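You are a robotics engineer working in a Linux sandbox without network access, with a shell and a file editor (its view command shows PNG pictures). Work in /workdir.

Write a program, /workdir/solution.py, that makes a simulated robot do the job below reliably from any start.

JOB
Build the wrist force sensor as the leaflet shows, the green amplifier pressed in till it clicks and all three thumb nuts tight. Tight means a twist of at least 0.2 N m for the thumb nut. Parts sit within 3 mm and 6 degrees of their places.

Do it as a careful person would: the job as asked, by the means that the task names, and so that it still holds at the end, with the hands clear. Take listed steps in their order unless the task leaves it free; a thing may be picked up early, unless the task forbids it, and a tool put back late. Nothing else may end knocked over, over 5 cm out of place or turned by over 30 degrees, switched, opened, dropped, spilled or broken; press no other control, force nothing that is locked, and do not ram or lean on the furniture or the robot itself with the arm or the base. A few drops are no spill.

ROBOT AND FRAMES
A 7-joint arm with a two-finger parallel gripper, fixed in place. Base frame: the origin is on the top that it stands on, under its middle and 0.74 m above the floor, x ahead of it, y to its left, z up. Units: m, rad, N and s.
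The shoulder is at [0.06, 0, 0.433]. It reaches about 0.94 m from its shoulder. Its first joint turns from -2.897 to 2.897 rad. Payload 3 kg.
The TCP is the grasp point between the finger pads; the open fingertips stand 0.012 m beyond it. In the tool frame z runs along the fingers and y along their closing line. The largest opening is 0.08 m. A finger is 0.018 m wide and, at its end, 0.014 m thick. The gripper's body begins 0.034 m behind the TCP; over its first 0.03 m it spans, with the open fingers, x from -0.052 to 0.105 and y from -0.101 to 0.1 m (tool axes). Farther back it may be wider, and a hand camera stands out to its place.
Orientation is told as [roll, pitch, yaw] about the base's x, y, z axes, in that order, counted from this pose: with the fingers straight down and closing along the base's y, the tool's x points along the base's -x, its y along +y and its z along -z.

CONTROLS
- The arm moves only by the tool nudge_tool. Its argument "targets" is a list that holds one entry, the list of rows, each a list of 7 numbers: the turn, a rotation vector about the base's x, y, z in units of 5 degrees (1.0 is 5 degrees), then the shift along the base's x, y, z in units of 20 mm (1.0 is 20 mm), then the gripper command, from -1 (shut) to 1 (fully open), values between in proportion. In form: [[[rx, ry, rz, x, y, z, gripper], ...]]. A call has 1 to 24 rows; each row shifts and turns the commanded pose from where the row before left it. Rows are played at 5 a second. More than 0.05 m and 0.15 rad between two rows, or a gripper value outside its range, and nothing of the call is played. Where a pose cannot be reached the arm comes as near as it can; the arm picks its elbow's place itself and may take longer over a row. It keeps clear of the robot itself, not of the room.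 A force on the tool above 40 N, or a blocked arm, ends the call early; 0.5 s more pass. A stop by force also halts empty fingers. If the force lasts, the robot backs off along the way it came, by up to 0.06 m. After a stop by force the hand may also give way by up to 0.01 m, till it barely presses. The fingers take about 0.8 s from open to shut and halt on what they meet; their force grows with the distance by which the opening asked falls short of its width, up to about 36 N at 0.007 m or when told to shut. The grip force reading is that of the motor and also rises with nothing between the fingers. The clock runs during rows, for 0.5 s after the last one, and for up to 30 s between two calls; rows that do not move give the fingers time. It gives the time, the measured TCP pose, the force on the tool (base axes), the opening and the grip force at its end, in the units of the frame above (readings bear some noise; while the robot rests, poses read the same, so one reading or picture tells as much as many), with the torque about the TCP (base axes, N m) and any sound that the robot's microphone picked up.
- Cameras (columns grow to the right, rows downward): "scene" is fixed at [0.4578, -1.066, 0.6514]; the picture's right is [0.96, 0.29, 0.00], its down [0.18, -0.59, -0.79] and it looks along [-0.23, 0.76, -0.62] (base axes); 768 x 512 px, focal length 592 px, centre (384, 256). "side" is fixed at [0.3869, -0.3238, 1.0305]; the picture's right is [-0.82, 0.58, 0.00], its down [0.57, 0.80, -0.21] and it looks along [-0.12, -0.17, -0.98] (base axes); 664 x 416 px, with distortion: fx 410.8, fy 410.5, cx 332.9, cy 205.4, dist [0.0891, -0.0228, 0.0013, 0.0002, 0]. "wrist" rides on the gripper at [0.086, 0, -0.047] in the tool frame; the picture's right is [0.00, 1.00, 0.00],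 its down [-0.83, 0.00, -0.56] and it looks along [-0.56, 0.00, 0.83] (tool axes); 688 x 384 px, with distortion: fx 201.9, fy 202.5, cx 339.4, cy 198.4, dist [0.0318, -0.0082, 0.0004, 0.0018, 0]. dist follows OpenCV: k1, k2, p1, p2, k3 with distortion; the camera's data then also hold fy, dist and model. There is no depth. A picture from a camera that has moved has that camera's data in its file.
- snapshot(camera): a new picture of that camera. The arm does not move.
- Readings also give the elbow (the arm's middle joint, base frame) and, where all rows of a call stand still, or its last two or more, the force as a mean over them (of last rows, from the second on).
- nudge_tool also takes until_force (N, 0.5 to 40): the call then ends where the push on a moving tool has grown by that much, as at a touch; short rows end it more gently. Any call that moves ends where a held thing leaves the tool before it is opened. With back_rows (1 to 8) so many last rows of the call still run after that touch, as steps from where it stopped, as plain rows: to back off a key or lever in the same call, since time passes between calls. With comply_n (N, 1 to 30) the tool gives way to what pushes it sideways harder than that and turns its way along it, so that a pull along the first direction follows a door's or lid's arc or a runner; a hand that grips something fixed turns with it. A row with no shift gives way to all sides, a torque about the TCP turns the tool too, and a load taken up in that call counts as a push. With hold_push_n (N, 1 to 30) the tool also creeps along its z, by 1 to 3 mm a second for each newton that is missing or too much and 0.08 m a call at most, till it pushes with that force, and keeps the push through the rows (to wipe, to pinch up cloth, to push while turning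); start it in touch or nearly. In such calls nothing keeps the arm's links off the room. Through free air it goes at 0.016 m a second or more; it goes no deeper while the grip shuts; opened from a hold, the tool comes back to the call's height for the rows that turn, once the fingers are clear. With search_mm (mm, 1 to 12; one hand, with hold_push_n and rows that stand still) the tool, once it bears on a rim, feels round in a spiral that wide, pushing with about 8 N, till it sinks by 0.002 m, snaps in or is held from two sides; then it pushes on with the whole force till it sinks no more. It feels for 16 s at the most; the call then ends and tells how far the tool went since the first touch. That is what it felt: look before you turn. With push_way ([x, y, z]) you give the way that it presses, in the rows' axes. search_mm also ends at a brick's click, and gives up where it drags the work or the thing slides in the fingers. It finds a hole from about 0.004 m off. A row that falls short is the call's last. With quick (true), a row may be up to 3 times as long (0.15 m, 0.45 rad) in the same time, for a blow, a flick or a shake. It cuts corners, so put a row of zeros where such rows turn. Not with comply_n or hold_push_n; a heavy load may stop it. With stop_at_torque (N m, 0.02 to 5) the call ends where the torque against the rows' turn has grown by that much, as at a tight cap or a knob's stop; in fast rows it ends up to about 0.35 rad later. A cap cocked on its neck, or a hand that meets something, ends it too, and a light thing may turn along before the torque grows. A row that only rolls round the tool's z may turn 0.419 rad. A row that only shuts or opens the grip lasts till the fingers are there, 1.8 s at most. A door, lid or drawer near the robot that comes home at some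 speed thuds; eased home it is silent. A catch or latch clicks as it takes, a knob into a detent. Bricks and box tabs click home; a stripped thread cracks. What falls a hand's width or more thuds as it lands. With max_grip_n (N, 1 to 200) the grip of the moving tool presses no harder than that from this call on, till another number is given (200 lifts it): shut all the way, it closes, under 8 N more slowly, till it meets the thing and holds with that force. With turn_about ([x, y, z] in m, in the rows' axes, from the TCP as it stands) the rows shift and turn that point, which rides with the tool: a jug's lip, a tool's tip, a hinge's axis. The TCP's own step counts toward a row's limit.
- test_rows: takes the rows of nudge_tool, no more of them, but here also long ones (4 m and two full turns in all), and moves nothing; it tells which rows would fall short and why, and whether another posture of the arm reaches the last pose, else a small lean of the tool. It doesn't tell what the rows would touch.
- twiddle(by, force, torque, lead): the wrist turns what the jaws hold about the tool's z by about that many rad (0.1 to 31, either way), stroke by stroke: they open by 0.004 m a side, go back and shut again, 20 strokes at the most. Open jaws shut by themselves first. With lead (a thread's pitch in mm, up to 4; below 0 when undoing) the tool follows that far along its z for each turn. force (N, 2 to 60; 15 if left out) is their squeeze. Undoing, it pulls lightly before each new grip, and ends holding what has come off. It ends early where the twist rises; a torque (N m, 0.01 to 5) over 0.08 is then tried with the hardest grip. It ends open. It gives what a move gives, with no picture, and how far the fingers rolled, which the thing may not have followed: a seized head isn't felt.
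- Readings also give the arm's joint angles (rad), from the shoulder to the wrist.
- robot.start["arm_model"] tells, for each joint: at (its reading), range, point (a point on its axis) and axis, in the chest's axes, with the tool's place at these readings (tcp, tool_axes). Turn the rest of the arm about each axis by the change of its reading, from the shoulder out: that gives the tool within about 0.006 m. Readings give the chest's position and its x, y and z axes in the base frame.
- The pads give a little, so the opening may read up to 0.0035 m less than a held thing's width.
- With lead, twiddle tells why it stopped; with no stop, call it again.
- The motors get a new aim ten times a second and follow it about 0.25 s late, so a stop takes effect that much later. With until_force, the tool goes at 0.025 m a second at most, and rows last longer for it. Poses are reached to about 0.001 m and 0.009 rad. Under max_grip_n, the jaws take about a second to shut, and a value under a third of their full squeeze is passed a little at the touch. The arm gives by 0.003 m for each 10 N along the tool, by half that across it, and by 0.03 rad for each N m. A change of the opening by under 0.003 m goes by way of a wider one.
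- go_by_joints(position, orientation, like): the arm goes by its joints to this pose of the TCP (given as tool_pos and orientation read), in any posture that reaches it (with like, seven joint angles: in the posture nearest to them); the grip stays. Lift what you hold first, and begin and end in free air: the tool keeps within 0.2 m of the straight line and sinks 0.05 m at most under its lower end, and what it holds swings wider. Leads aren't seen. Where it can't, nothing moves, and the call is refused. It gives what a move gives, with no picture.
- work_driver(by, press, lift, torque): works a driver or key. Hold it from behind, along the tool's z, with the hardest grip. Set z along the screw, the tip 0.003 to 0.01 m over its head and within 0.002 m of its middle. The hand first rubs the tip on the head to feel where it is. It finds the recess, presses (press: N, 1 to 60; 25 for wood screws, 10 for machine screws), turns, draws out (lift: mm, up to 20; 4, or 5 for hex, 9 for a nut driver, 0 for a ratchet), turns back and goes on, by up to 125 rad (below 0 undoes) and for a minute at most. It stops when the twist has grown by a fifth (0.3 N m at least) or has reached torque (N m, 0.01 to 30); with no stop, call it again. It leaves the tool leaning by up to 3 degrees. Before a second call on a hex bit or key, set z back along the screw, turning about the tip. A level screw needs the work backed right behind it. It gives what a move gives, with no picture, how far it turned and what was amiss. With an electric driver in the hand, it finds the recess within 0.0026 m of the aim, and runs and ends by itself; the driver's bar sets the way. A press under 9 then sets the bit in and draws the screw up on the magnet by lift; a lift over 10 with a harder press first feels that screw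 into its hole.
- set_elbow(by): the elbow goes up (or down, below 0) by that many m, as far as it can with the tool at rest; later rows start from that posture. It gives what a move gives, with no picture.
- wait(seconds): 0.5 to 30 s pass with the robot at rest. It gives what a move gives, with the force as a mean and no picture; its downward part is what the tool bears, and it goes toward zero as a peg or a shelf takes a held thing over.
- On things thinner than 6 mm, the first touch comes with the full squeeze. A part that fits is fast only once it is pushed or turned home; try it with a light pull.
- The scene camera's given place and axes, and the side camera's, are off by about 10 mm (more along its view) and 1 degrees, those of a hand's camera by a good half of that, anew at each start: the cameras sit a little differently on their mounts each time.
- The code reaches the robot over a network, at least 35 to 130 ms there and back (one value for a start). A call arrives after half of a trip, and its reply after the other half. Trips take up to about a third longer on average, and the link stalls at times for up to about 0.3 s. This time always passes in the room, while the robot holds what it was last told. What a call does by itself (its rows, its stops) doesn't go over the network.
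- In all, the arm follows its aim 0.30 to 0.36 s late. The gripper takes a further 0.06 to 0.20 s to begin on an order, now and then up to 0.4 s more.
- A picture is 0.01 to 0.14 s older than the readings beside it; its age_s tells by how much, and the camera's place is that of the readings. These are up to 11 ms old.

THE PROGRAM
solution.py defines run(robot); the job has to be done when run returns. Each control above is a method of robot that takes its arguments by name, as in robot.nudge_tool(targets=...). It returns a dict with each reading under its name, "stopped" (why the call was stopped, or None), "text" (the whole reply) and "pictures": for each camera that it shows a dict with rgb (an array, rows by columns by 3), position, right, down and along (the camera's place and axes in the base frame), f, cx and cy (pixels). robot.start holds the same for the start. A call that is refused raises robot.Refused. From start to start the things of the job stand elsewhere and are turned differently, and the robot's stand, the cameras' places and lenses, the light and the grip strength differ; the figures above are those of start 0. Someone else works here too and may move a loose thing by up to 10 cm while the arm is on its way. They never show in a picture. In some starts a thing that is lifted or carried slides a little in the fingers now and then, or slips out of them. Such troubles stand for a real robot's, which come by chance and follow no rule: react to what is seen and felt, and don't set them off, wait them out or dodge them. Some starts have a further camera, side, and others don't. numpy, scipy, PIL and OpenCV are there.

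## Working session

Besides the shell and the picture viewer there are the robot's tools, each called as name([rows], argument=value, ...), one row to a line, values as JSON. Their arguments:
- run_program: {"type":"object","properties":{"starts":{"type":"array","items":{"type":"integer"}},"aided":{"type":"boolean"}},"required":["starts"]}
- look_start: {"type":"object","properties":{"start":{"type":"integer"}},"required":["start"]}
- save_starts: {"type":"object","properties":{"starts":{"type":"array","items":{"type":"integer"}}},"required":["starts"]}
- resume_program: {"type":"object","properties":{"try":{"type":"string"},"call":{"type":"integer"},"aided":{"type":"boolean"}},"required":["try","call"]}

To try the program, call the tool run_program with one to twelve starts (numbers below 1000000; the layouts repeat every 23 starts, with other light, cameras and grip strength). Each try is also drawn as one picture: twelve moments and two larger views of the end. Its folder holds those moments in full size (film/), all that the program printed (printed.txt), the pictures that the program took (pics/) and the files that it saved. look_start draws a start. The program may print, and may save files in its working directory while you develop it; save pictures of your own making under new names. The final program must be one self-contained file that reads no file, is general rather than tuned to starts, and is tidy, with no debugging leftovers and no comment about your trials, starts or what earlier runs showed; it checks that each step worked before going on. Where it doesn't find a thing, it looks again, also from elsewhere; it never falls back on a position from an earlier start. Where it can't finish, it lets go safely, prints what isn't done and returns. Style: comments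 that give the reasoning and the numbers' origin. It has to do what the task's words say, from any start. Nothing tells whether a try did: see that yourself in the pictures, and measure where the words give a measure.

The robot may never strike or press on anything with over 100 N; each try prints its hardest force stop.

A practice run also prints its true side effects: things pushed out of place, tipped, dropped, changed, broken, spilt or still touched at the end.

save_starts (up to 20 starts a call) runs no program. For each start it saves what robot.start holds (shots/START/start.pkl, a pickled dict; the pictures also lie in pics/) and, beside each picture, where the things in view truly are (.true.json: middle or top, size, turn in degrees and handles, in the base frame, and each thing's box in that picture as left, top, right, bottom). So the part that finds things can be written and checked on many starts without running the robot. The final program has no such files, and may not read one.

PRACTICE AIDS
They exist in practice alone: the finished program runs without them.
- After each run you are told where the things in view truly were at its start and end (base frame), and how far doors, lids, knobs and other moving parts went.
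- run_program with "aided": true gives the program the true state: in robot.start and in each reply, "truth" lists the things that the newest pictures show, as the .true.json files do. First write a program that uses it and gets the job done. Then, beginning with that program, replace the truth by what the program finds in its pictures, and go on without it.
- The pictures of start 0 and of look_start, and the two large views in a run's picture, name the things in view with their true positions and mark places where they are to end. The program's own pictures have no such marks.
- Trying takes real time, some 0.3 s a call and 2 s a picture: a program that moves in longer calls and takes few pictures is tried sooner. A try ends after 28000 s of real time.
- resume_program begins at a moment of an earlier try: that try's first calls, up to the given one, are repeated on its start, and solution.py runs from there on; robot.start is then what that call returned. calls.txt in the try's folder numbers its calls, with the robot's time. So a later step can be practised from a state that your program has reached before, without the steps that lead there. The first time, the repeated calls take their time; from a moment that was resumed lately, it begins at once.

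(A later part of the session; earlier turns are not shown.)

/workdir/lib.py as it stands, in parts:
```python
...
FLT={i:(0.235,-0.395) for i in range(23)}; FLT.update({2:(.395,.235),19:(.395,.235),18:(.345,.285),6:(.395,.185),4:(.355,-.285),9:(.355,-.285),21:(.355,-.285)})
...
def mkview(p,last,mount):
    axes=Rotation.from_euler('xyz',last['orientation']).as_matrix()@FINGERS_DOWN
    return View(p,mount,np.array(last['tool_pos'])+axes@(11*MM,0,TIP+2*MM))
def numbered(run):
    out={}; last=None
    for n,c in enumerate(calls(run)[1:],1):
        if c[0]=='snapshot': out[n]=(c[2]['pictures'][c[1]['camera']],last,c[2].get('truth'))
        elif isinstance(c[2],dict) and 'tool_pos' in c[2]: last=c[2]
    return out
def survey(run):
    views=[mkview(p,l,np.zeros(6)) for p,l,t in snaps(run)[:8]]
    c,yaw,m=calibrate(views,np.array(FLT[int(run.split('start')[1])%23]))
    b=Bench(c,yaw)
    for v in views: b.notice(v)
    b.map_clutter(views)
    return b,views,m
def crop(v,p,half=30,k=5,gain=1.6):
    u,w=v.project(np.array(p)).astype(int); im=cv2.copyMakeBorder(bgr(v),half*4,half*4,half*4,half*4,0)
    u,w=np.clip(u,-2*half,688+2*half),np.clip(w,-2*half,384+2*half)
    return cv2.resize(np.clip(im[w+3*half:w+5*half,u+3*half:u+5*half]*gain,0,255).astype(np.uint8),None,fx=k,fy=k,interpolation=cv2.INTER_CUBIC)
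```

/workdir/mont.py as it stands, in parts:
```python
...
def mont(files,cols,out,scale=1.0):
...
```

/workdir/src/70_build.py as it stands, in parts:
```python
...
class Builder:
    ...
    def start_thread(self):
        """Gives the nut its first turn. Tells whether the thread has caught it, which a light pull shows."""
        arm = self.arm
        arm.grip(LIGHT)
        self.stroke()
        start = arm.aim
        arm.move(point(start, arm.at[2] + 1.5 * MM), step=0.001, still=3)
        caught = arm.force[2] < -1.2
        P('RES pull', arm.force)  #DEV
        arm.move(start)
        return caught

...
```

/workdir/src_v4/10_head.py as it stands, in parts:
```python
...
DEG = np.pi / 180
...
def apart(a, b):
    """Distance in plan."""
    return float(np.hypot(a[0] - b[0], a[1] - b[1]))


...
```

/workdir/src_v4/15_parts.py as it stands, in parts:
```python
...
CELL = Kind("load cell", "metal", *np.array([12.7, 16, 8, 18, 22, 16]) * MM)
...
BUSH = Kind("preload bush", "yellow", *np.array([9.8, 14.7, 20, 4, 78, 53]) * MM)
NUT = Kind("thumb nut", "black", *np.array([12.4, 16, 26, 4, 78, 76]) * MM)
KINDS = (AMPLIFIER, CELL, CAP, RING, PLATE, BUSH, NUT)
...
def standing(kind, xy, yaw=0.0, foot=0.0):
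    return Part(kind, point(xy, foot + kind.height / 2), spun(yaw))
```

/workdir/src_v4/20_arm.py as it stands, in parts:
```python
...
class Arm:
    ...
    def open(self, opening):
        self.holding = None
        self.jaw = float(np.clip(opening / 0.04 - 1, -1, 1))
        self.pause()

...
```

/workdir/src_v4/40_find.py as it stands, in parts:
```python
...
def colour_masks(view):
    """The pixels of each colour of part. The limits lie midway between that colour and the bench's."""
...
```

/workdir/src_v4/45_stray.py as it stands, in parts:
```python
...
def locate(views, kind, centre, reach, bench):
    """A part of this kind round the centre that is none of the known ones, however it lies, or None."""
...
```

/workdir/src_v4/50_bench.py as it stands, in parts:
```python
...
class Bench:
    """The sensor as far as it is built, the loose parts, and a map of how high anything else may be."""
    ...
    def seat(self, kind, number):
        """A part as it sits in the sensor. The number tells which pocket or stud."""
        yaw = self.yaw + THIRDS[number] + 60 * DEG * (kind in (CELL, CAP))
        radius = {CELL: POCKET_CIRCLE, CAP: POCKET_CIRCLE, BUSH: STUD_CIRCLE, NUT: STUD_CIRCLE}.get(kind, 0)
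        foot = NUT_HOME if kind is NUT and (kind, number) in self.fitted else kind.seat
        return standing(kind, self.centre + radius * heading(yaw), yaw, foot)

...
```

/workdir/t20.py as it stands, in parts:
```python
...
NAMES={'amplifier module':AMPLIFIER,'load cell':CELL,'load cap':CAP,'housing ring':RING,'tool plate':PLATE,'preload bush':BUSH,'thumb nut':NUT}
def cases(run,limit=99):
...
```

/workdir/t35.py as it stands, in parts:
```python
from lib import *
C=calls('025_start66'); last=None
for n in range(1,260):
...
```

View /workdir/runs/026_start89/film.png

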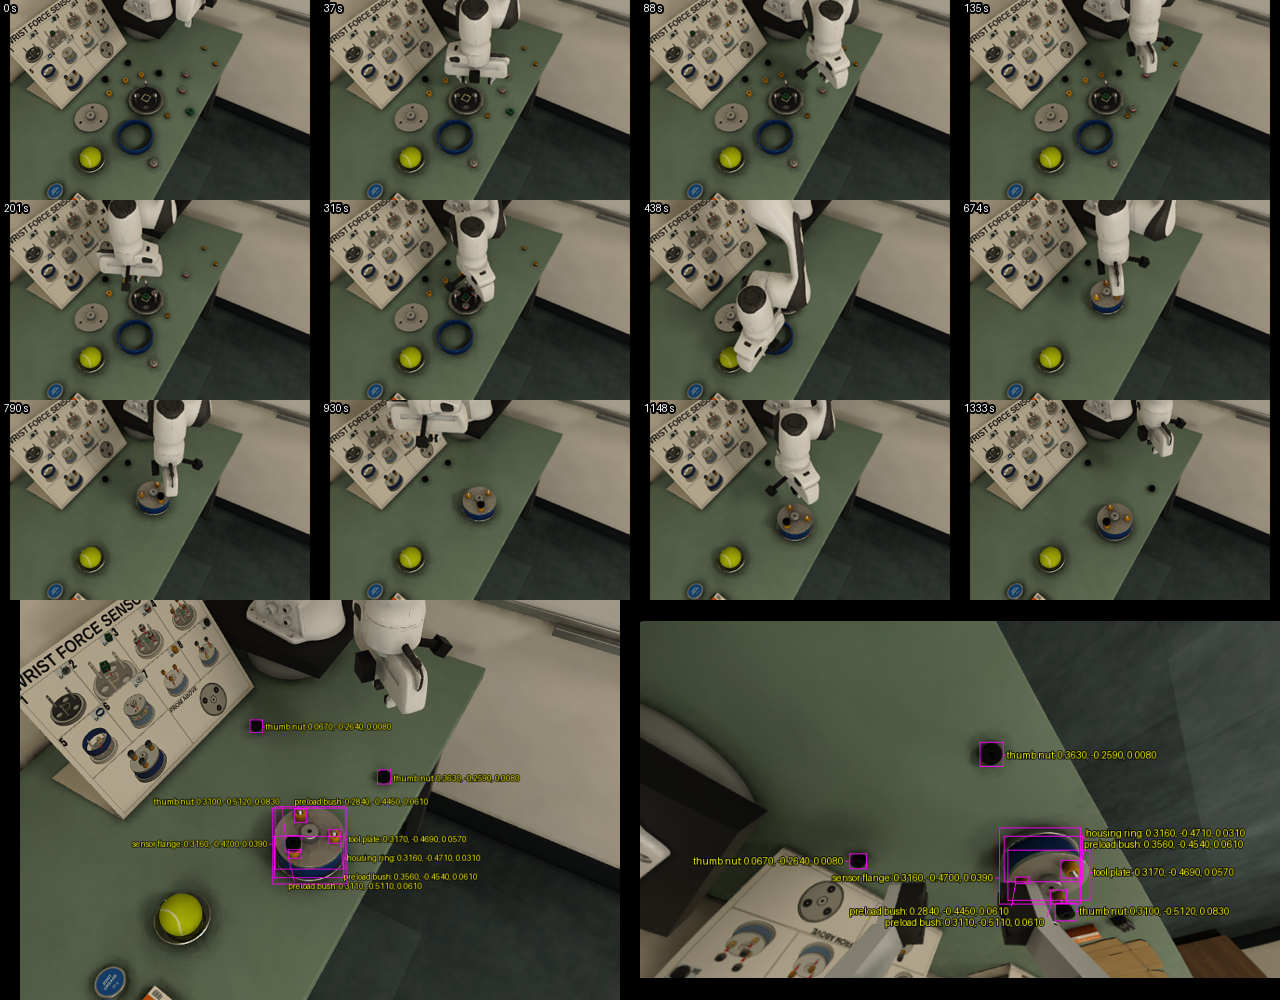

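```bash
cd /workdir && sed -n '488,545p' runs/026_start89/out.txt | grep -v "snap wrist\|wait" | sed 's/ q \[[^]]*\]//' | cut -c1-260; grep -h "RES pull" runs/02[056]*/out.txt | sed 's/RES pull//' | tr -d '\n' | cut -c1-2500
```

```text
RES grip thumb nut 25.0 26.0 13.4
 #391 nudge 652.4 (749) [212.1, -251.8, 52.2] [0.0, 0.0, 60.0] F [-0.3, 0.1, -0.7] w 25.0 
RES way (17, [52, 52, 52, 52, 52, 52, 52, 52, 52, 52, 68, 86, 96, 100, 100, 100, 100])
 #392 nudge 653.4 (750) [211.1, -252.3, 52.1] [0.0, 0.0, 60.0] F [-0.7, 0.3, -0.1] w 25.0 
 #393 nudge 657.3 (756) [276.8, -392.8, 102.6] [-0.1, 0.0, 64.6] F [0.0, -0.5, -0.4] w 25.0 
 #394 nudge 658.2 (757) [276.1, -393.5, 101.4] [-0.1, 0.0, 64.6] F [-0.2, 0.2, -0.3] w 25.0 
 #395 nudge 659.3 (758) [277.0, -395.3, 101.0] [-0.1, 0.0, 64.6] F [0.0, 0.3, -0.4] w 25.0 
 #396 nudge 661.1 (761) [277.0, -395.3, 92.1] [-0.1, 0.0, 64.6] F [0.2, -0.2, 0.0] w 25.0 STOP
RES down thumb nut [-0.08 -0.29 -0.3 ] [ 0.2 -0.2  0. ] True
 #397 nudge 662.2 (763) [277.0, -395.3, 92.1] [0.0, 0.0, 64.6] F [-1.22, 2.02, 1.23] w 25.0 
 #398 nudge 665.0 (772) [277.8, -394.4, 91.7] [-0.2, 0.3, -143.5] F [1.4, 7.2, 1.6] w 25.0 
 #399 nudge 666.7 (776) [277.8, -394.4, 91.7] [-0.2, 0.3, -143.7] F [-0.84, 6.09, -0.87] w 25.0 
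RES pull [-0.84  6.09 -0.87]
 #400 nudge 667.6 (779) [277.8, -394.4, 91.7] [-0.2, 0.3, -143.7] F [-1.6, 2.3, -3.0] w 25.0 
 #401 nudge 668.7 (781) [277.6, -394.7, 92.0] [-0.1, 0.3, -143.8] F [-0.3, 1.7, 0.2] w 25.0 STOP
RES way None
RES way None
RES way None
RES way None
RES way None
RES way None
RES high way
 #402 nudge 671.0 (788) [277.7, -394.9, 130.2] [-0.1, 0.3, -143.8] F [0.3, 0.5, 0.9] w 0.9 STOP stopped in row 2: the held thing left the tool; the commanded pose is now the measured one
RES DROPPED thumb nut [ 278. -395.  130.] 671.0
 #403 nudge 672.4 (789) [277.6, -394.9, 130.1] [-0.1, 0.3, -143.8] F [0.1, -0.2, -0.07] w 8.3 
 #404 nudge 673.5 (790) [276.3, -395.0, 159.0] [-0.1, 0.3, -143.8] F [0.0, 0.6, -0.3] w 8.3 
 #405 go_by 675.8 (792) [295.2, -429.9, 160.3] [0.0, -0.1, -151.4] F [-0.4, 0.4, 0.1] w 8.3 
 #406 go_by 676.8 (793) [295.6, -429.9, 144.8] [0.0, -0.1, -151.4] F [0.2, 0.0, -0.3] w 8.3 
 #409 go_by 681.1 (797) [240.9, -413.9, 144.8] [0.0, -0.2, -61.1] F [0.1, 0.1, -0.3] w 8.3 
 #412 go_by 685.2 (802) [257.1, -360.1, 144.8] [-0.1, 0.0, 28.8] F [0.2, 0.4, -1.4] w 8.3 
 #415 go_by 689.3 (806) [311.8, -375.9, 144.8] [0.0, -0.2, 118.6] F [0.0, -0.3, 1.1] w 8.3 
RES locate thumb nut [(' nut', [279.7, -392.1, 83.3], 1, 0.6), (' nut', [270.5, -390.0, 72.0], 1, 0.03), (' nut', [447.6, -312.6, 8.2], 179, 0.34), (' nut', [204.2, -341.5, 8.0], 180, -0.47)]
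RES truth [0.28, -0.392, 0.083] tilt 0 yaw 111.0 found [ 0.2797 -0.3921  0.0833] 1
RES plan thumb nut [ 279.7 -392.1   83.3] 1 [54. 15.] 0.036 0.5 [-0.6  0.2 -0.4  2.6 -0.6  0.3 -1.4]
 #418 nudge 699.5 (822) [311.9, -375.9, 144.7] [0.0, -0.2, 118.5] F [0.18, 0.19, -0.1] w 35.9 
 #419 nudge 700.6 (822) [310.6, -376.0, 178.6] [0.0, -0.2, 118.5] F [-1.2, -0.1, 0.0] w 35.9 
 #420 go_by 703.8 (825) [294.3, -372.4, 180.2] [-0.1, 15.0, 53.6] F [-0.1, 0.0, -0.2] w 35.9 
 #421 nudge 704.9 (826) [294.4, -372.2, 180.3] [-0.1, 15.0, 53.7] F [-0.08, 0.13, 0.11] w 35.9 
 #422 nudge 709.2 (829) [280.5, -390.3, 94.3] [-0.1, 14.9, 53.7] F [-0.1, 0.0, 0.1] w 35.9 
 #423 nudge 710.7 (832) [280.5, -390.3, 94.2] [-0.1, 15.0, 53.7] F [0.47, -0.12, 0.27] w 25.4 
RES grip thumb nut 25.4 26.0 14.7
 #424 nudge 711.8 (835) [280.6, -390.0, 94.8] [0.0, 14.9, 53.7] F [0.3, 1.2, 1.0] w 25.4 STOP
RES way None
RES way (13, [103, 103, 103, 103, 85, 70, 55, 55, 55, 55, 55, 55, 55])
 #425 nudge 713.9 (840) [280.2, -390.5, 100.0] [0.0, 14.8, 53.8] F [3.6, -0.6, -6.8] w 25.1 
 #426 nudge 715.4 (847) [321.2, -388.6, 101.3] [0.2, 15.0, 53.8] F [-0.4, 0.4, -0.6] w 7.0 STOP stopped in row 5: the force on the tool passed its limit at 40 N (the readings are from after the stop); the commanded pose is now the measured one
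RES DROPPED thumb nut [ 321. -389.  101.] 715.4
 #427 nudge 716.7 (848) [321.8, -388.8, 101.4] [0.0, 15.0, 53.8] F [-0.07, 0.01, 0.22] w 14.0 
 #428 nudge 718.1 (850) [321.5, -389.4, 133.6] [0.1, 15.0, 53.8] F [-0.6, 0.3, 0.9] w 14.0 
 #429 nudge 719.0 (850) [322.2, -389.3, 144.0] [0.0, 15.0, 53.9] F [0.5, -0.2, 0.7] w 14.0 
 [ 3.74  2.75 -5.11] [-2.09 -6.93 -7.21] [-2.96  0.01 -1.52] [-1.7  1.2 -6.8] [-1.82  2.96 -6.59] [ 0.5  -0.41 -6.18] [ 0.73 -0.05 -3.45] [ 1.46  2.7  -6.18] [-0.74 -5.27 -6.09] [-1.02  3.51 -5.75] [ 3.45 -3.19 -3.53] [ 6.52  3.07 -6.44] [ 4.42  2.56 -5.77] [ 0.18 -0.02 -2.86] [ 0.86 -0.38 -6.15] [ 1.06 -0.03 -6.97] [ 0.38 -0.6  -5.94] [ 3.2   2.35 -5.54] [-0.03 -0.44 -6.65] [ 2.43  5.98 -3.49] [ 0.58  2.84 -3.7 ] [ 1.76  1.92 -6.21] [ 0.07 -0.82 -6.54] [-6.65 -3.8  -4.88] [ 0.12  2.86 -2.82] [-3.08 -1.66 -4.98] [-3.85 -2.83 -4.88] [-0.51  0.54 -6.52] [ 3.09  1.44 -4.85] [ 2.73  4.86 -4.77] [ 0.94  3.96 -2.29] [-1.78 -2.47 -3.24] [ 1.14  0.1  -6.49] [-3.85 -1.36 -6.1 ] [ 1.46 -2.67 -5.48] [-1.91 -2.22 -6.45] [ 0.45 -7.69 -6.79] [ 0.19 -0.13 -4.05] [ 6.33 -1.59 -6.53] [ 7.57 -2.45 -3.37] [-2.49  1.22 -2.77] [-1.27 -3.36 -6.44] [-3.85 -1.91 -6.02] [ 2.65  0.81 -5.21] [ 1.79 -6.58 -6.55] [ 1.65 -5.52 -7.18] [-3.57 -4.79 -3.19] [ 0.31 -2.72 -5.64] [-2.12  1.83 -5.32] [ 2.4   0.31 -5.34] [-5.    0.03 -5.44] [ 3.81  1.48 -3.09] [ 0.09 -0.39 -5.98] [ 3.05 -3.11 -8.53] [-2.3   1.95 -3.1 ] [ 2.77 -3.7  -8.74] [ 6.8   1.29 -5.82] [-2.42 -5.91 -4.49] [ 5.31  5.31 -4.61] [-1.42 -2.89 -5.05] [-0.27 -5.45 -7.01] [-2.34 -2.86 -6.3 ] [-2.24 -1.67 -5.44] [ 1.71 -0.24  4.11] [ 0.23 -0.13 -6.84] [-5.31  4.39 -4.32] [-0.84  6.09 -0.87] [-0.09  0.06 -0.67] [ 0.09  0.22 -0.37] [ 0.01  0.07 -0.48]
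```

```bash
cd /workdir && grep "RES recentre\|RES tightened" runs/026_start83/out.txt | tail -22 | cut -c1-130; echo; grep -h "RES recentre 4" runs/026*/out.txt | cut -c14-70 | tr '\n' ';'; echo; awk '/RES fitted thumb nut 0/{f=1} f' runs/026_start88/out.txt | grep "RES\|STOP" | grep -v "RES way\|RES twist\|RES recentre 1\|torque" | sed 's/ q \[[^]]*\]//' | cut -c1-190 | head -70
```

```text
RES recentre 1 [-0.79  0.46  0.43] 0.44 0.45
RES tightened 0 0 1054.8 ([-6.0, -64.0, -66.0], [([0.235, -0.394], 91.0)])
RES recentre 1 [-0.63  0.74  0.57] 0.35 0.46
RES recentre 4 [-0.34  0.59  0.65] 0.41 0.4
RES tightened 1 0 1101.9 ([-6.0, -95.0, -66.0], [([0.235, -0.394], 91.0)])
RES recentre 1 [-0.12  0.79  0.64] 0.36 0.36
RES tightened 2 0 1133.2 ([-6.0, -94.0, -133.0], [([0.235, -0.394], 91.0)])
RES recentre 1 [-0.66  0.64  0.4 ] 0.44 0.45
RES tightened 0 0 1157.3 ([-6.0, -94.0, -133.0], [([0.235, -0.394], 91.0)])
RES recentre 1 [-0.76  1.1   0.71] 0.24 0.42
RES recentre 4 [-0.33  0.74  0.63] 0.41 0.41
RES tightened 1 0 1204.3 ([-6.0, -127.0, -133.0], [([0.235, -0.394], 91.0)])
RES recentre 1 [-0.52  1.04  0.46] 0.27 0.41
RES recentre 4 [-0.02  0.58  0.61] 0.41 0.41
RES tightened 2 0 1253.2 ([-6.0, -127.0, -153.0], [([0.235, -0.394], 90.0)])
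RES recentre 1 [-0.88  0.82  0.45] 0.32 0.44
RES recentre 4 [-0.2   0.93  0.58] 0.36 0.36
RES tightened 0 0 1297.1 ([-7.0, -126.0, -153.0], [([0.235, -0.394], 90.0)])
RES recentre 1 [-0.37  1.01  0.45] 0.36 0.41
RES tightened 1 0 1330.7 ([-7.0, -139.0, -152.0], [([0.235, -0.394], 90.0)])
RES recentre 1 [0.1  1.07 0.66] 0.31 0.35
RES tightened 2 0 1361.0 ([-7.0, -139.0, -162.0], [([0.235, -0.394], 90.0)])

4 [-0.1  -0.27  0.56] 0.64 0.63;4 [ 0.12 -0.1   0.27] 0.46 0.48;4 [ 0.43 -0.54  0.47] 0.84 0.84;4 [ 0.09 -0.32  0.25] 0.61 0.63;4 [ 0.04 -0.32 -0.05] 0.54 0.54;4 [ 0.48 -0.13  0.28] 0.51 0.51;4 [-0.34  0.59  0.65] 0.41 0.4;4 [-0.33  0.74  0.63] 0.41 0.41;4 [-0.02  0.58  0.61] 0.41 0.41;4 [-0.2   0.93  0.58] 0.36 0.36;4 [-0.08  0.31 -0.76] 0.55 0.56;4 [ 0.15  0.19 -0.78] 0.55 0.54;4 [-0.15 -0.13 -0.24] 0.77 0.74;4 [-0.28 -0.4  -0.12] 0.54 0.55;4 [ 1.65 -2.27 -3.83] 0.05 0.05;4 [ 1.74 -2.39 -3.83] 0.05 0.06;4 [-0.32  0.37 -0.55] 0.06 0.06;
RES fitted thumb nut 0 855.7
RES plan thumb nut [380.   50.8   8. ] 0 [255.   0.] 0.036 0.56 [ 0.2  0.2 -0.   2.8 -0.   0.1  2. ]
RES grip thumb nut 25.7 26.0 15.1
 #491 nudge 884.0 (1147) [348.9, 132.1, 53.5] [-0.2, 0.1, 24.3] F [-0.3, -0.2, -0.3] w 0.1 STOP stopped in row 21: the held thing left the tool; the commanded pose is now the measured one
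RES DROPPED thumb nut [349. 132.  54.] 884.0
RES locate thumb nut [(' nut', [364.8, 134.8, 8.5], 3, 0.8), (' nut', [352.8, 177.4, 13.1], 70, -0.48), (' nut', [366.0, 136.7, 12.6], 88, 0.7), (' nut', [371.0, 148.1, 11.5], 31, 0.13)]
RES truth [0.364, 0.134, 0.013] tilt 90 yaw -38.0 found [0.3648 0.1348 0.0085] 3
RES plan thumb nut [364.8 134.8   8.5] 3 [109.   0.] 0.036 2.15 [ 0.4  0.2 -0.   2.8 -0.   0.1 -1.5]
RES grip thumb nut 15.7 26.0 15.3
RES locate thumb nut [(' nut', [369.1, 123.2, 12.5], 90, 0.9), (' nut', [379.2, 169.4, 8.1], 180, -0.13), (' nut', [372.4, 173.2, 8.1], 179, -0.23), (' nut', [384.6, 168.8, 8.1], 180, -0.17)
RES truth [0.369, 0.123, 0.013] tilt 90 yaw -67.0 found [0.3691 0.1232 0.0125] 90
RES plan thumb nut [369.1 123.2  12.5] 90 [113.   0.] 0.0262 16.71 [ 0.4  0.2 -0.   2.8 -0.   0.1 -1.6]
RES grip thumb nut 16.0 16.2 15.7
 #556 nudge 1001.0 (1283) [404.2, 127.2, 55.2] [0.6, 10.2, 94.3] F [-0.4, 1.3, 1.4] w 0.0 STOP stopped in row 8: the held thing left the tool; the commanded pose is now the measured one
RES DROPPED thumb nut [404. 127.  55.] 1001.0
RES locate thumb nut [(' nut', [375.1, 123.5, 8.5], 3, 0.81), (' nut', [376.6, 169.5, 8.2], 180, -0.13), (' nut', [383.7, 166.5, 12.9], 90, -0.16), (' nut', [369.8, 172.0, 8.2], 180, -0.21)]
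RES truth [0.375, 0.123, 0.013] tilt 90 yaw -71.0 found [0.3751 0.1235 0.0085] 3
RES plan thumb nut [375.1 123.5   8.5] 3 [120.   0.] 0.036 1.15 [ 0.4  0.2 -0.   2.8 -0.   0.1 -1.7]
RES grip thumb nut 16.0 26.0 15.0
RES locate thumb nut [(' nut', [378.1, 125.5, 8.5], 3, 0.8), (' nut', [375.5, 170.1, 8.1], 180, -0.14), (' nut', [381.9, 168.7, 8.2], 180, -0.23), (' nut', [367.4, 173.0, 8.0], 180, -0.22)]
RES truth [0.377, 0.125, 0.013] tilt 90 yaw -60.0 found [0.3781 0.1255 0.0085] 3
RES plan thumb nut [378.1 125.5   8.5] 3 [89.  0.] 0.036 1.77 [ 0.4  0.2 -0.   2.8 -0.   0.1 -1.2]
RES grip thumb nut 16.0 26.0 15.1
RES locate thumb nut [(' nut', [378.7, 123.2, 8.9], 6, 0.86), (' nut', [376.3, 170.0, 8.1], 180, -0.15), (' nut', [377.9, 168.1, 12.6], 90, -0.11), (' nut', [371.6, 171.1, 12.6], 90, -0.19)]
RES truth [0.378, 0.123, 0.013] tilt 90 yaw -90.0 found [0.3787 0.1232 0.0089] 6
RES plan thumb nut [378.7 123.2   8.9] 6 [425.   0.] 0.036 1.68 [ 0.4  0.2 -0.   2.8 -0.   0.1 -0.8]
RES grip thumb nut 25.5 26.0 13.2
 #663 nudge 1184.9 (1485) [359.8, 214.2, 94.4] [0.0, 0.1, 127.2] F [-0.1, 0.0, 0.4] w 25.5 STOP
RES down thumb nut [1.1 0.  2.2] [-0.1  0.   0.4] True
RES search thumb nut [-0.6  0.2  1.9] [ 0.19 -0.52  7.67] True
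RES pull [ 1.71 -0.24  4.11]
RES put down [235. 332.  16.] [-28.   0.]
 #673 nudge 1219.7 (1577) [235.3, 331.9, 16.2] [0.1, -0.3, -27.3] F [0.5, 0.4, 1.0] w 25.2 STOP
RES recentre 4 [ 0.15  0.19 -0.78] 0.55 0.54
RES locate thumb nut [(' nut', [234.6, 333.6, 12.5], 90, 0.85), (' nut', [237.9, 441.9, 12.0], 48, 0.1), (' nut', [432.1, 186.6, 11.3], 28, 0.77), (' nut', [141.5, 434.3, 12.3], 51, -0.03)]
RES truth [0.235, 0.334, 0.013] tilt 90 yaw -164.0 found [0.2346 0.3336 0.0125] 90
RES plan thumb nut [234.6 333.6  12.5] 90 [105. -15.] 0.0349 4.67 [ 0.3  0.4  0.5  2.9 -0.2 -0.2 -0.8]
RES grip thumb nut 25.0 24.9 15.2
RES put down [238. 337.  18.] [60. 50.]
 #717 nudge 1299.6 (1673) [239.6, 336.0, 17.7] [0.0, 50.0, 59.8] F [-0.3, -0.4, 1.2] w 25.0 STOP
RES locate thumb nut [(' nut', [237.5, 336.7, 8.0], 0, 0.75), (' nut', [228.3, 444.3, 8.1], 1, 0.01), (' nut', [379.0, 446.2, 12.1], 48, -0.2), (' nut', [228.3, 444.3, 8.0], 0, 0.01)]
RES truth [0.238, 0.336, 0.008] tilt 0 yaw -136.0 found [0.2375 0.3367 0.008 ] 0
RES plan thumb nut [237.5 336.7   8. ] 0 [163.   0.] 0.036 0.4 [ 1.1  0.3 -0.   2.7 -0.   0.1 -1.8]
RES grip thumb nut 25.4 26.0 15.3
 #757 nudge 1365.6 (1753) [358.0, 215.1, 94.5] [0.0, -0.1, 161.6] F [0.0, -0.4, 0.1] w 24.8 STOP
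RES down thumb nut [-0.46  0.73  0.8 ] [ 0.  -0.4  0.1] True
RES pull [ 0.23 -0.13 -6.84]
 #821 nudge 1488.2 (1999) [358.1, 215.7, 96.7] [-0.1, -0.2, 33.4] F [-0.3, 0.9, 0.3] w 1.0 STOP
RES nut top 0.7 [-0.3  0.9  0.3]
RES shows thumb nut 0.69
RES fitted thumb nut 1 1492.0
RES plan thumb nut [ 97.7 295.    8. ] 0 [240.   0.] 0.036 0.55 [ 1.4  0.2 -0.   2.8 -0.   0.1 -2.7]
RES plan thumb nut [169.9 264.4   8. ] 0 [210.   0.] 0.036 1.92 [ 1.4  0.4 -0.4  2.5 -2.5 -0.3 -0.1]
RES grip thumb nut 24.7 26.0 15.0
 #843 nudge 1523.8 (2035) [169.4, 265.4, 52.5] [0.0, 0.0, -150.1] F [-0.3, -0.8, -0.3] w 0.1 STOP stopped in row 8: the held thing left the tool; the commanded pose is now the measured one
RES DROPPED thumb nut [169. 265.  52.] 1523.8
RES locate thumb nut [(' nut', [170.9, 265.5, 8.1], 0, 0.9), (' nut', [117.8, 448.0, 8.0], 180, 0.37), (' nut', [102.0, 87.3, 8.0], 180, 0.01), (' nut', [63.0, 96.2, 11.4], 30, 0.31)]
RES truth [0.171, 0.265, 0.008] tilt 0 yaw 134.0 found [0.1709 0.2655 0.0081] 0
RES plan thumb nut [170.9 265.5   8.1] 0 [94.  0.] 0.036 0.51 [ 1.2  0.2 -0.   2.8 -0.   0.1 -0.5]
RES plan thumb nut [170.8 265.3   8. ] 0 [210.   0.] 0.036 0.33 [ 1.2  0.2 -0.   2.8 -0.   0.1 -2.5]
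RES grip thumb nut 24.8 26.0 15.6
 #892 nudge 1613.3 (2143) [432.8, 213.4, 92.9] [0.0, 0.1, 156.0] F [-0.2, -0.7, 0.6] w 24.8 STOP
RES down thumb nut [ 1.05 -0.99 -0.3 ] [-0.2 -0.7  0.6] True
RES pull [-5.31  4.39 -4.32]
 #946 nudge 1716.3 (2386) [433.1, 214.5, 97.2] [0.0, -0.1, -9.0] F [0.6, 0.3, 0.2] w 0.1 STOP
RES nut top 1.2 [0.6 0.3 0.2]
RES shows thumb nut 0.47
RES fitted thumb nut 2 1719.5
RES tightened 0 0 1750.8 ([-131.0, -84.0, 49.0], [([0.395, 0.235], 179.0)])
RES tightened 1 1 1783.1 ([-129.0, 136.0, 49.0], [([0.395, 0.235], 179.0)])
```

```bash
cd /workdir && grep -n "snap wrist\|RES truth" runs/026_start88/out.txt | awk -F: '$1>590' | awk '/snap/{s=s" "$2} /truth/{print s" => "$0; s=""}' | cut -c1-220 | head; cat mont.py | head -20; ls t2*.py t3*.py; grep -l "locate(" t*.py
```

```text
 #484 #498 #503 #508 #513 => 632:RES truth [0.364, 0.134, 0.013] tilt 90 yaw -38.0 found [0.3648 0.1348 0.0085] 3
 #519 #531 #536 #541 #546 => 669:RES truth [0.369, 0.123, 0.013] tilt 90 yaw -67.0 found [0.3691 0.1232 0.0125] 90
 #562 #567 #572 #577 => 707:RES truth [0.375, 0.123, 0.013] tilt 90 yaw -71.0 found [0.3751 0.1235 0.0085] 3
 #583 #595 #600 #605 #610 => 744:RES truth [0.377, 0.125, 0.013] tilt 90 yaw -60.0 found [0.3781 0.1255 0.0085] 3
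 #616 #628 #633 #638 #643 => 781:RES truth [0.378, 0.123, 0.013] tilt 90 yaw -90.0 found [0.3787 0.1232 0.0089] 6
 #649 #678 #681 #684 #687 #691 #696 #701 #706 => 855:RES truth [0.235, 0.334, 0.013] tilt 90 yaw -164.0 found [0.2346 0.3336 0.0125] 90
 #723 #728 #733 #738 => 894:RES truth [0.238, 0.336, 0.008] tilt 0 yaw -136.0 found [0.2375 0.3367 0.008 ] 0
 #744 #825 #830 #838 #850 #855 #860 #865 => 1036:RES truth [0.171, 0.265, 0.008] tilt 0 yaw 134.0 found [0.1709 0.2655 0.0081] 0
import cv2,numpy as np,sys
def mont(files,cols,out,scale=1.0):
    ims=[cv2.imread(f) if isinstance(f,str) else f for f in files]
    ims=[cv2.resize(i,None,fx=scale,fy=scale,interpolation=cv2.INTER_AREA if scale<1 else cv2.INTER_CUBIC) for i in ims]
    h=max(i.shape[0] for i in ims);w=max(i.shape[1] for i in ims)
    rows=(len(ims)+cols-1)//cols
    M=np.zeros((rows*h,cols*w,3),np.uint8)
    for k,i in enumerate(ims):
        M[k//cols*h:k//cols*h+i.shape[0],k%cols*w:k%cols*w+i.shape[1]]=i
    cv2.imwrite(out,M)
t2.py
t20.py
t21.py
t22.py
t3.py
t30.py
t31.py
t32.py
t33.py
t34.py
t35.py
t36.py
t37.py
t15.py
t20.py
```

```bash
cd /workdir && cat t20.py | head -60; grep "RES flange" runs/026_start88/out.txt; cat > t38.py <<'E'
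from lib import *
run='026_start88'
N=numbered(run); b,vs,m=survey(run)
ims=[]
for ids,p in (([498,503,508,513],(.364,.134,.0126)),([562,567,572,577],(.375,.123,.0126)),([628,633,638,643],(.378,.123,.0126))):
    for n in ids:
        v=mkview(N[n][0],N[n][1],m); ims.append(crop(v,p,half=26,k=5,gain=2.2))
    for n in ids:
        v=mkview(N[n][0],N[n][1],m); v.rgb=np.dstack([colour_masks(v)['black']*110.0]*3); ims.append(crop(v,p,half=26,k=5,gain=2.2))
mont(ims,8,'v_nut88.png',0.7)
E
python t38.py
```

```text
# replays every 4-view look of a run through locate, for the kind that was being sought
from lib import *
import re,lib
NAMES={'amplifier module':AMPLIFIER,'load cell':CELL,'load cap':CAP,'housing ring':RING,'tool plate':PLATE,'preload bush':BUSH,'thumb nut':NUT}
def cases(run,limit=99):
    N=numbered(run); b,_,m=survey(run); sn=[]; n=0
    for l in open(f'runs/{run}/out.txt'):
        if 'snap wrist' in l: sn.append(int(l.split()[0][1:]))
        elif l.startswith('RES fitted'):
            k=[k for k in KINDS if k.name in l][0]; b.fitted.append((k,int(l.split()[-2]))); sn=[]
        elif l.startswith('RES locate'):
            k=[k for k in KINDS if l.startswith('RES locate '+k.name)][0]
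            ks=[x for x in sn[-4:] if x in N]; sn=[]
            if len(ks)<3: continue
            views=[mkview(*N[x][:2],m) for x in ks]; T={}
            for x in ks:
                t=N[x][2]; t=t['things'] if isinstance(t,dict) else t
                for u in t or []:
                    if u['name'] in NAMES: T[tuple(u['centre'])]=u
            yield ks,k,views,b,list(T.values()),np.mean([N[x][1]['tool_pos'] for x in ks],axis=0)
            n+=1
            if n>=limit: return
if __name__=='__main__':
  lib.P=lambda *a:None
  for run in sys.argv[2:]:
    for ks,k,views,b,T,c in cases(run,int(sys.argv[1])):
        mine=[t for t in T if NAMES[t['name']] is k and not any(kk is k and apart(b.seat(kk,n).xy,t['centre'])<0.006 for kk,n in b.fitted)]
        if not mine: continue
        tgt=min(mine,key=lambda t:apart(t['centre'],c))
        b.parts=[standing(NAMES[t['name']],t['centre']) for t in T if t is not tgt and t['foot_top_z'][0]<0.002 and apart(t['centre'],tgt['centre'])>0.005]
        res=[]
        for pr in (0,0.02):
            lib.PRIOR=pr; t0=time.time()
            p=locate(views,k,c[:2],0.2 if c[2]<0.25 else 0.33,b)
            res.append('None' if p is None else f'{np.round((p.middle-tgt["centre"])*1000,1)} tilt {p.tilt/DEG:.0f}')
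        print(run[4:],ks[0],k.name,'z %.2f'%c[2],'d %.2f'%apart(tgt['centre'],c),'true',tgt['centre'],tgt['tilt'],'|',' | '.join(res),'%.1fs'%(time.time()-t0))
RES flange [394.91 235.45] 90.18854937487745 [ 5.7 -0.3 -0.6 -1.6 -0.3 10.1]
```

View /workdir/v_nut88.png

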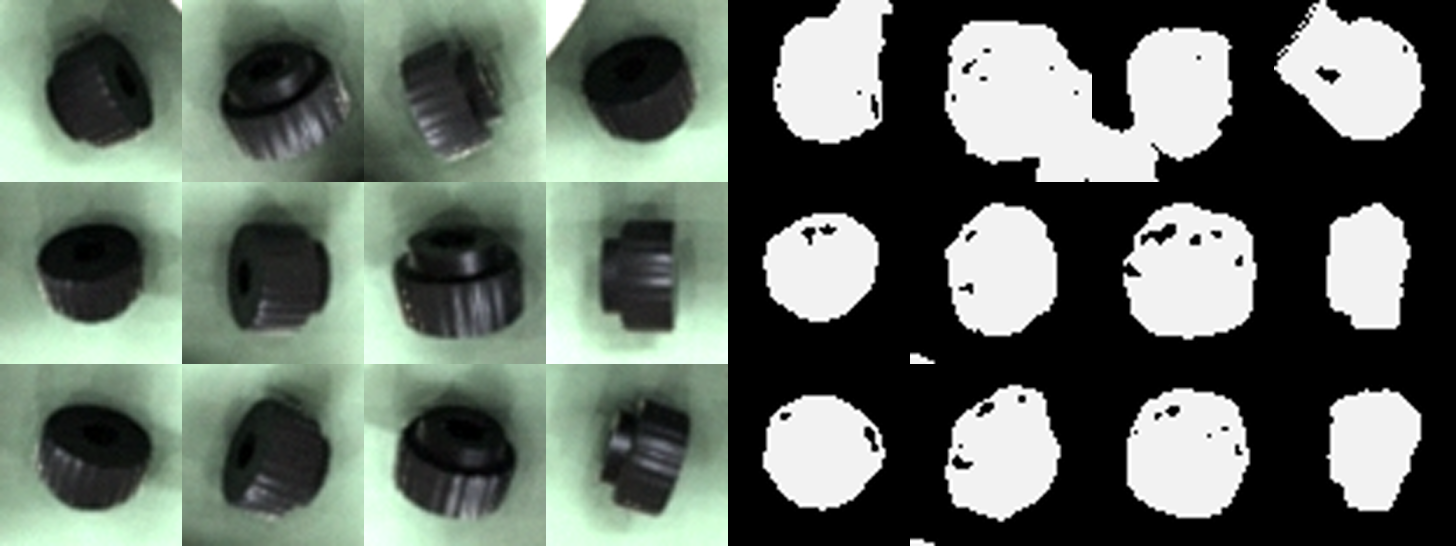

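```bash
cd /workdir && cat > t39.py <<'E'
# caches all recorded searches with truth
from t20 import *
import os,copy as cp
lib.P=lambda *a:None
out=[]
for run in sorted(os.listdir('runs')):
    if run[:3] not in ('017','018','019','020','025','026') or run in('025_start66','026_start89'): continue
    if 'RES locate' not in open(f'runs/{run}/out.txt').read(): continue
    i=int(run.split('start')[1])%23
    if i==22: FLT[22]=(0.185,-0.395)
    try:
      for ks,k,views,b,T,c in cases(run):
        mine=[t for t in T if NAMES[t['name']] is k and not any(kk is k and apart(b.seat(kk,n).xy,t['centre'])<0.006 for kk,n in b.fitted)]
        if not mine: continue
        tgt=min(mine,key=lambda t:apart(t['centre'],c))
        if c[2]>0.25 or apart(tgt['centre'],c)>0.08: continue
        parts=[(KINDS.index(NAMES[t['name']]),t['centre']) for t in T if t is not tgt and t['foot_top_z'][0]<0.002 and apart(t['centre'],tgt['centre'])>0.005]
        N=numbered(run) if not out or out[-1]['run']!=run else N
        d={kk:v for kk,v in b.__dict__.items() if kk not in('parts','fitted')}
        out.append(dict(run=run,n=ks[0],kind=KINDS.index(k),pics=[N[x][:2] for x in ks],mount=np.r_[views[0].given_axes.T@(views[0].place-views[0].given_place),Rotation.from_matrix(views[0].given_axes.T@views[0].axes).as_rotvec()],bench=d,fitted=[(KINDS.index(kk),n) for kk,n in b.fitted],parts=parts,tgt=tgt,c=c))
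    except Exception as e: print(run,'error',repr(e)[:80])
pickle.dump(out,open('cases.pkl','wb'))
import collections
print(len(out),collections.Counter((KINDS[o['kind']].name,int(round(o['tgt']['tilt']/45)*45)) for o in out))
E
time python t39.py; ls -la cases.pkl
```

```text
82 Counter({('thumb nut', 0): 36, ('thumb nut', 90): 10, ('load cap', 0): 10, ('load cell', 0): 8, ('amplifier', 0): 6, ('housing ring', 0): 4, ('thumb nut', 180): 3, ('preload bush', 0): 3, ('amplifier', 180): 1, ('amplifier', 90): 1})
-rw-r--r-- 1 agent agent 274776187 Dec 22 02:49 cases.pkl
real	1m43.189s
user	1m36.840s
sys	0m5.131s
```

```bash
cd /workdir && cat > t40.py <<'E'
from lib import *
import lib
lib.P=lambda *a:None
CASES=pickle.load(open('cases.pkl','rb'))
def load(o):
    b=Bench(o['bench']['centre'],o['bench']['yaw']); b.__dict__.update(o['bench'])
    b.fitted=[(KINDS[k],n) for k,n in o['fitted']]; b.parts=[standing(KINDS[k],c) for k,c in o['parts']]
    return [mkview(p,l,o['mount']) for p,l in o['pics']],b,KINDS[o['kind']]
def verdict(o,p,k):
    if p is None: return 'None'
    t=o['tgt']; dt=abs(p.tilt/DEG-t['tilt'])
    if k is BUSH: dt=min(dt,abs(180-p.tilt/DEG-t['tilt']))
    if dt>25: return 'tilt %d/%d'%(p.tilt/DEG,t['tilt'])
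    if apart(p.xy,t['centre'])>0.003+0.003*(k is CELL and t['tilt']>20): return 'off %.0f'%(apart(p.xy,t['centre'])*1000)
    return ''
if __name__=='__main__':
    t0=time.time()
    for i,o in enumerate(CASES):
        if len(sys.argv)>1 and i%2!=int(sys.argv[1]): continue
        views,b,k=load(o); p=locate(views,k,o['c'][:2],0.2,b); v=verdict(o,p,k)
        if v: print(i,o['run'][1:],o['n'],k.name,o['tgt']['centre'],o['tgt']['tilt'],v,flush=True)
    print('done',round(time.time()-t0))
E
export OMP_NUM_THREADS=1; (python t40.py 0 > e0.txt & python t40.py 1 > e1.txt; wait); cat e0.txt e1.txt
```

```text
18 17_start3 608 thumb nut [0.278, -0.395, 0.076] 0 tilt 53/0
20 17_start3 907 thumb nut [0.425, -0.238, 0.008] 0 tilt 78/0
26 17_start3 1076 thumb nut [0.353, -0.506, 0.008] 0 off 133
28 17_start3 1109 thumb nut [0.353, -0.506, 0.008] 0 off 134
30 17_start3 1197 thumb nut [0.353, -0.506, 0.008] 0 off 134
44 20_start14 658 thumb nut [0.278, -0.393, 0.076] 0 tilt 39/0
48 20_start14 751 thumb nut [0.279, -0.389, 0.076] 0 tilt 89/0
74 26_start88 498 thumb nut [0.364, 0.134, 0.013] 90 tilt 2/90
76 26_start88 562 thumb nut [0.375, 0.123, 0.013] 90 tilt 2/90
78 26_start88 628 thumb nut [0.378, 0.123, 0.013] 90 tilt 5/90
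done 254
7 17_start13 575 thumb nut [0.336, -0.512, 0.013] 90 tilt 13/90
11 17_start13 925 thumb nut [0.278, -0.394, 0.076] 0 tilt 89/0
27 17_start3 1095 thumb nut [0.281, -0.395, 0.076] 0 tilt 85/0
29 17_start3 1142 thumb nut [0.353, -0.506, 0.008] 0 off 133
35 17_start3 1371 thumb nut [0.353, -0.506, 0.008] 0 off 134
43 20_start14 635 thumb nut [0.278, -0.394, 0.076] 0 tilt 82/0
47 20_start14 728 thumb nut [0.279, -0.389, 0.076] 0 tilt 53/0
49 20_start14 774 thumb nut [0.279, -0.387, 0.076] 0 tilt 69/0
55 20_start19 193 load cap [0.051, 0.395, 0.006] 0 None
59 25_start49 180 load cap [0.332, -0.036, 0.006] 0 None
77 26_start88 595 thumb nut [0.377, 0.125, 0.013] 90 tilt 2/90
done 261
```

```bash
cd /workdir && cat > t41.py <<'E'
from t40 import *
ims=[]
for i in (74,76,7,11,43,18,20,47,27,80,60,61):
    o=CASES[i]; views,b,k=load(o)
    if k is not NUT: continue
    p=o['tgt']['centre']
    for v in views[1:3]:
        ims.append(crop(v,p,half=26,k=3,gain=2.0))
        rgb=v.rgb
        for m in (colour_masks(v)['black'],((v.bright<-1.6)&(v.green<0.05)|(v.bright<-0.3)&(v.green<-0.1))&(abs(v.warm)<0.25)):
            v.rgb=np.dstack([m*110.0]*3); ims.append(crop(v,p,half=26,k=3,gain=2.2))
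        v.rgb=rgb
    print(i,o['run'],o['n'],p,o['tgt']['tilt'])
mont(ims,12,'v_nutmask.png',0.8)
E
python t41.py
```

```text
74 026_start88 498 [0.364, 0.134, 0.013] 90
76 026_start88 562 [0.375, 0.123, 0.013] 90
7 017_start13 575 [0.336, -0.512, 0.013] 90
11 017_start13 925 [0.278, -0.394, 0.076] 0
43 020_start14 635 [0.278, -0.394, 0.076] 0
18 017_start3 608 [0.278, -0.395, 0.076] 0
20 017_start3 907 [0.425, -0.238, 0.008] 0
47 020_start14 728 [0.279, -0.389, 0.076] 0
27 017_start3 1095 [0.281, -0.395, 0.076] 0
80 026_start88 723 [0.238, 0.336, 0.008] 0
60 025_start49 553 [0.335, -0.312, 0.008] 0
61 025_start49 566 [0.335, -0.312, 0.008] 0
```

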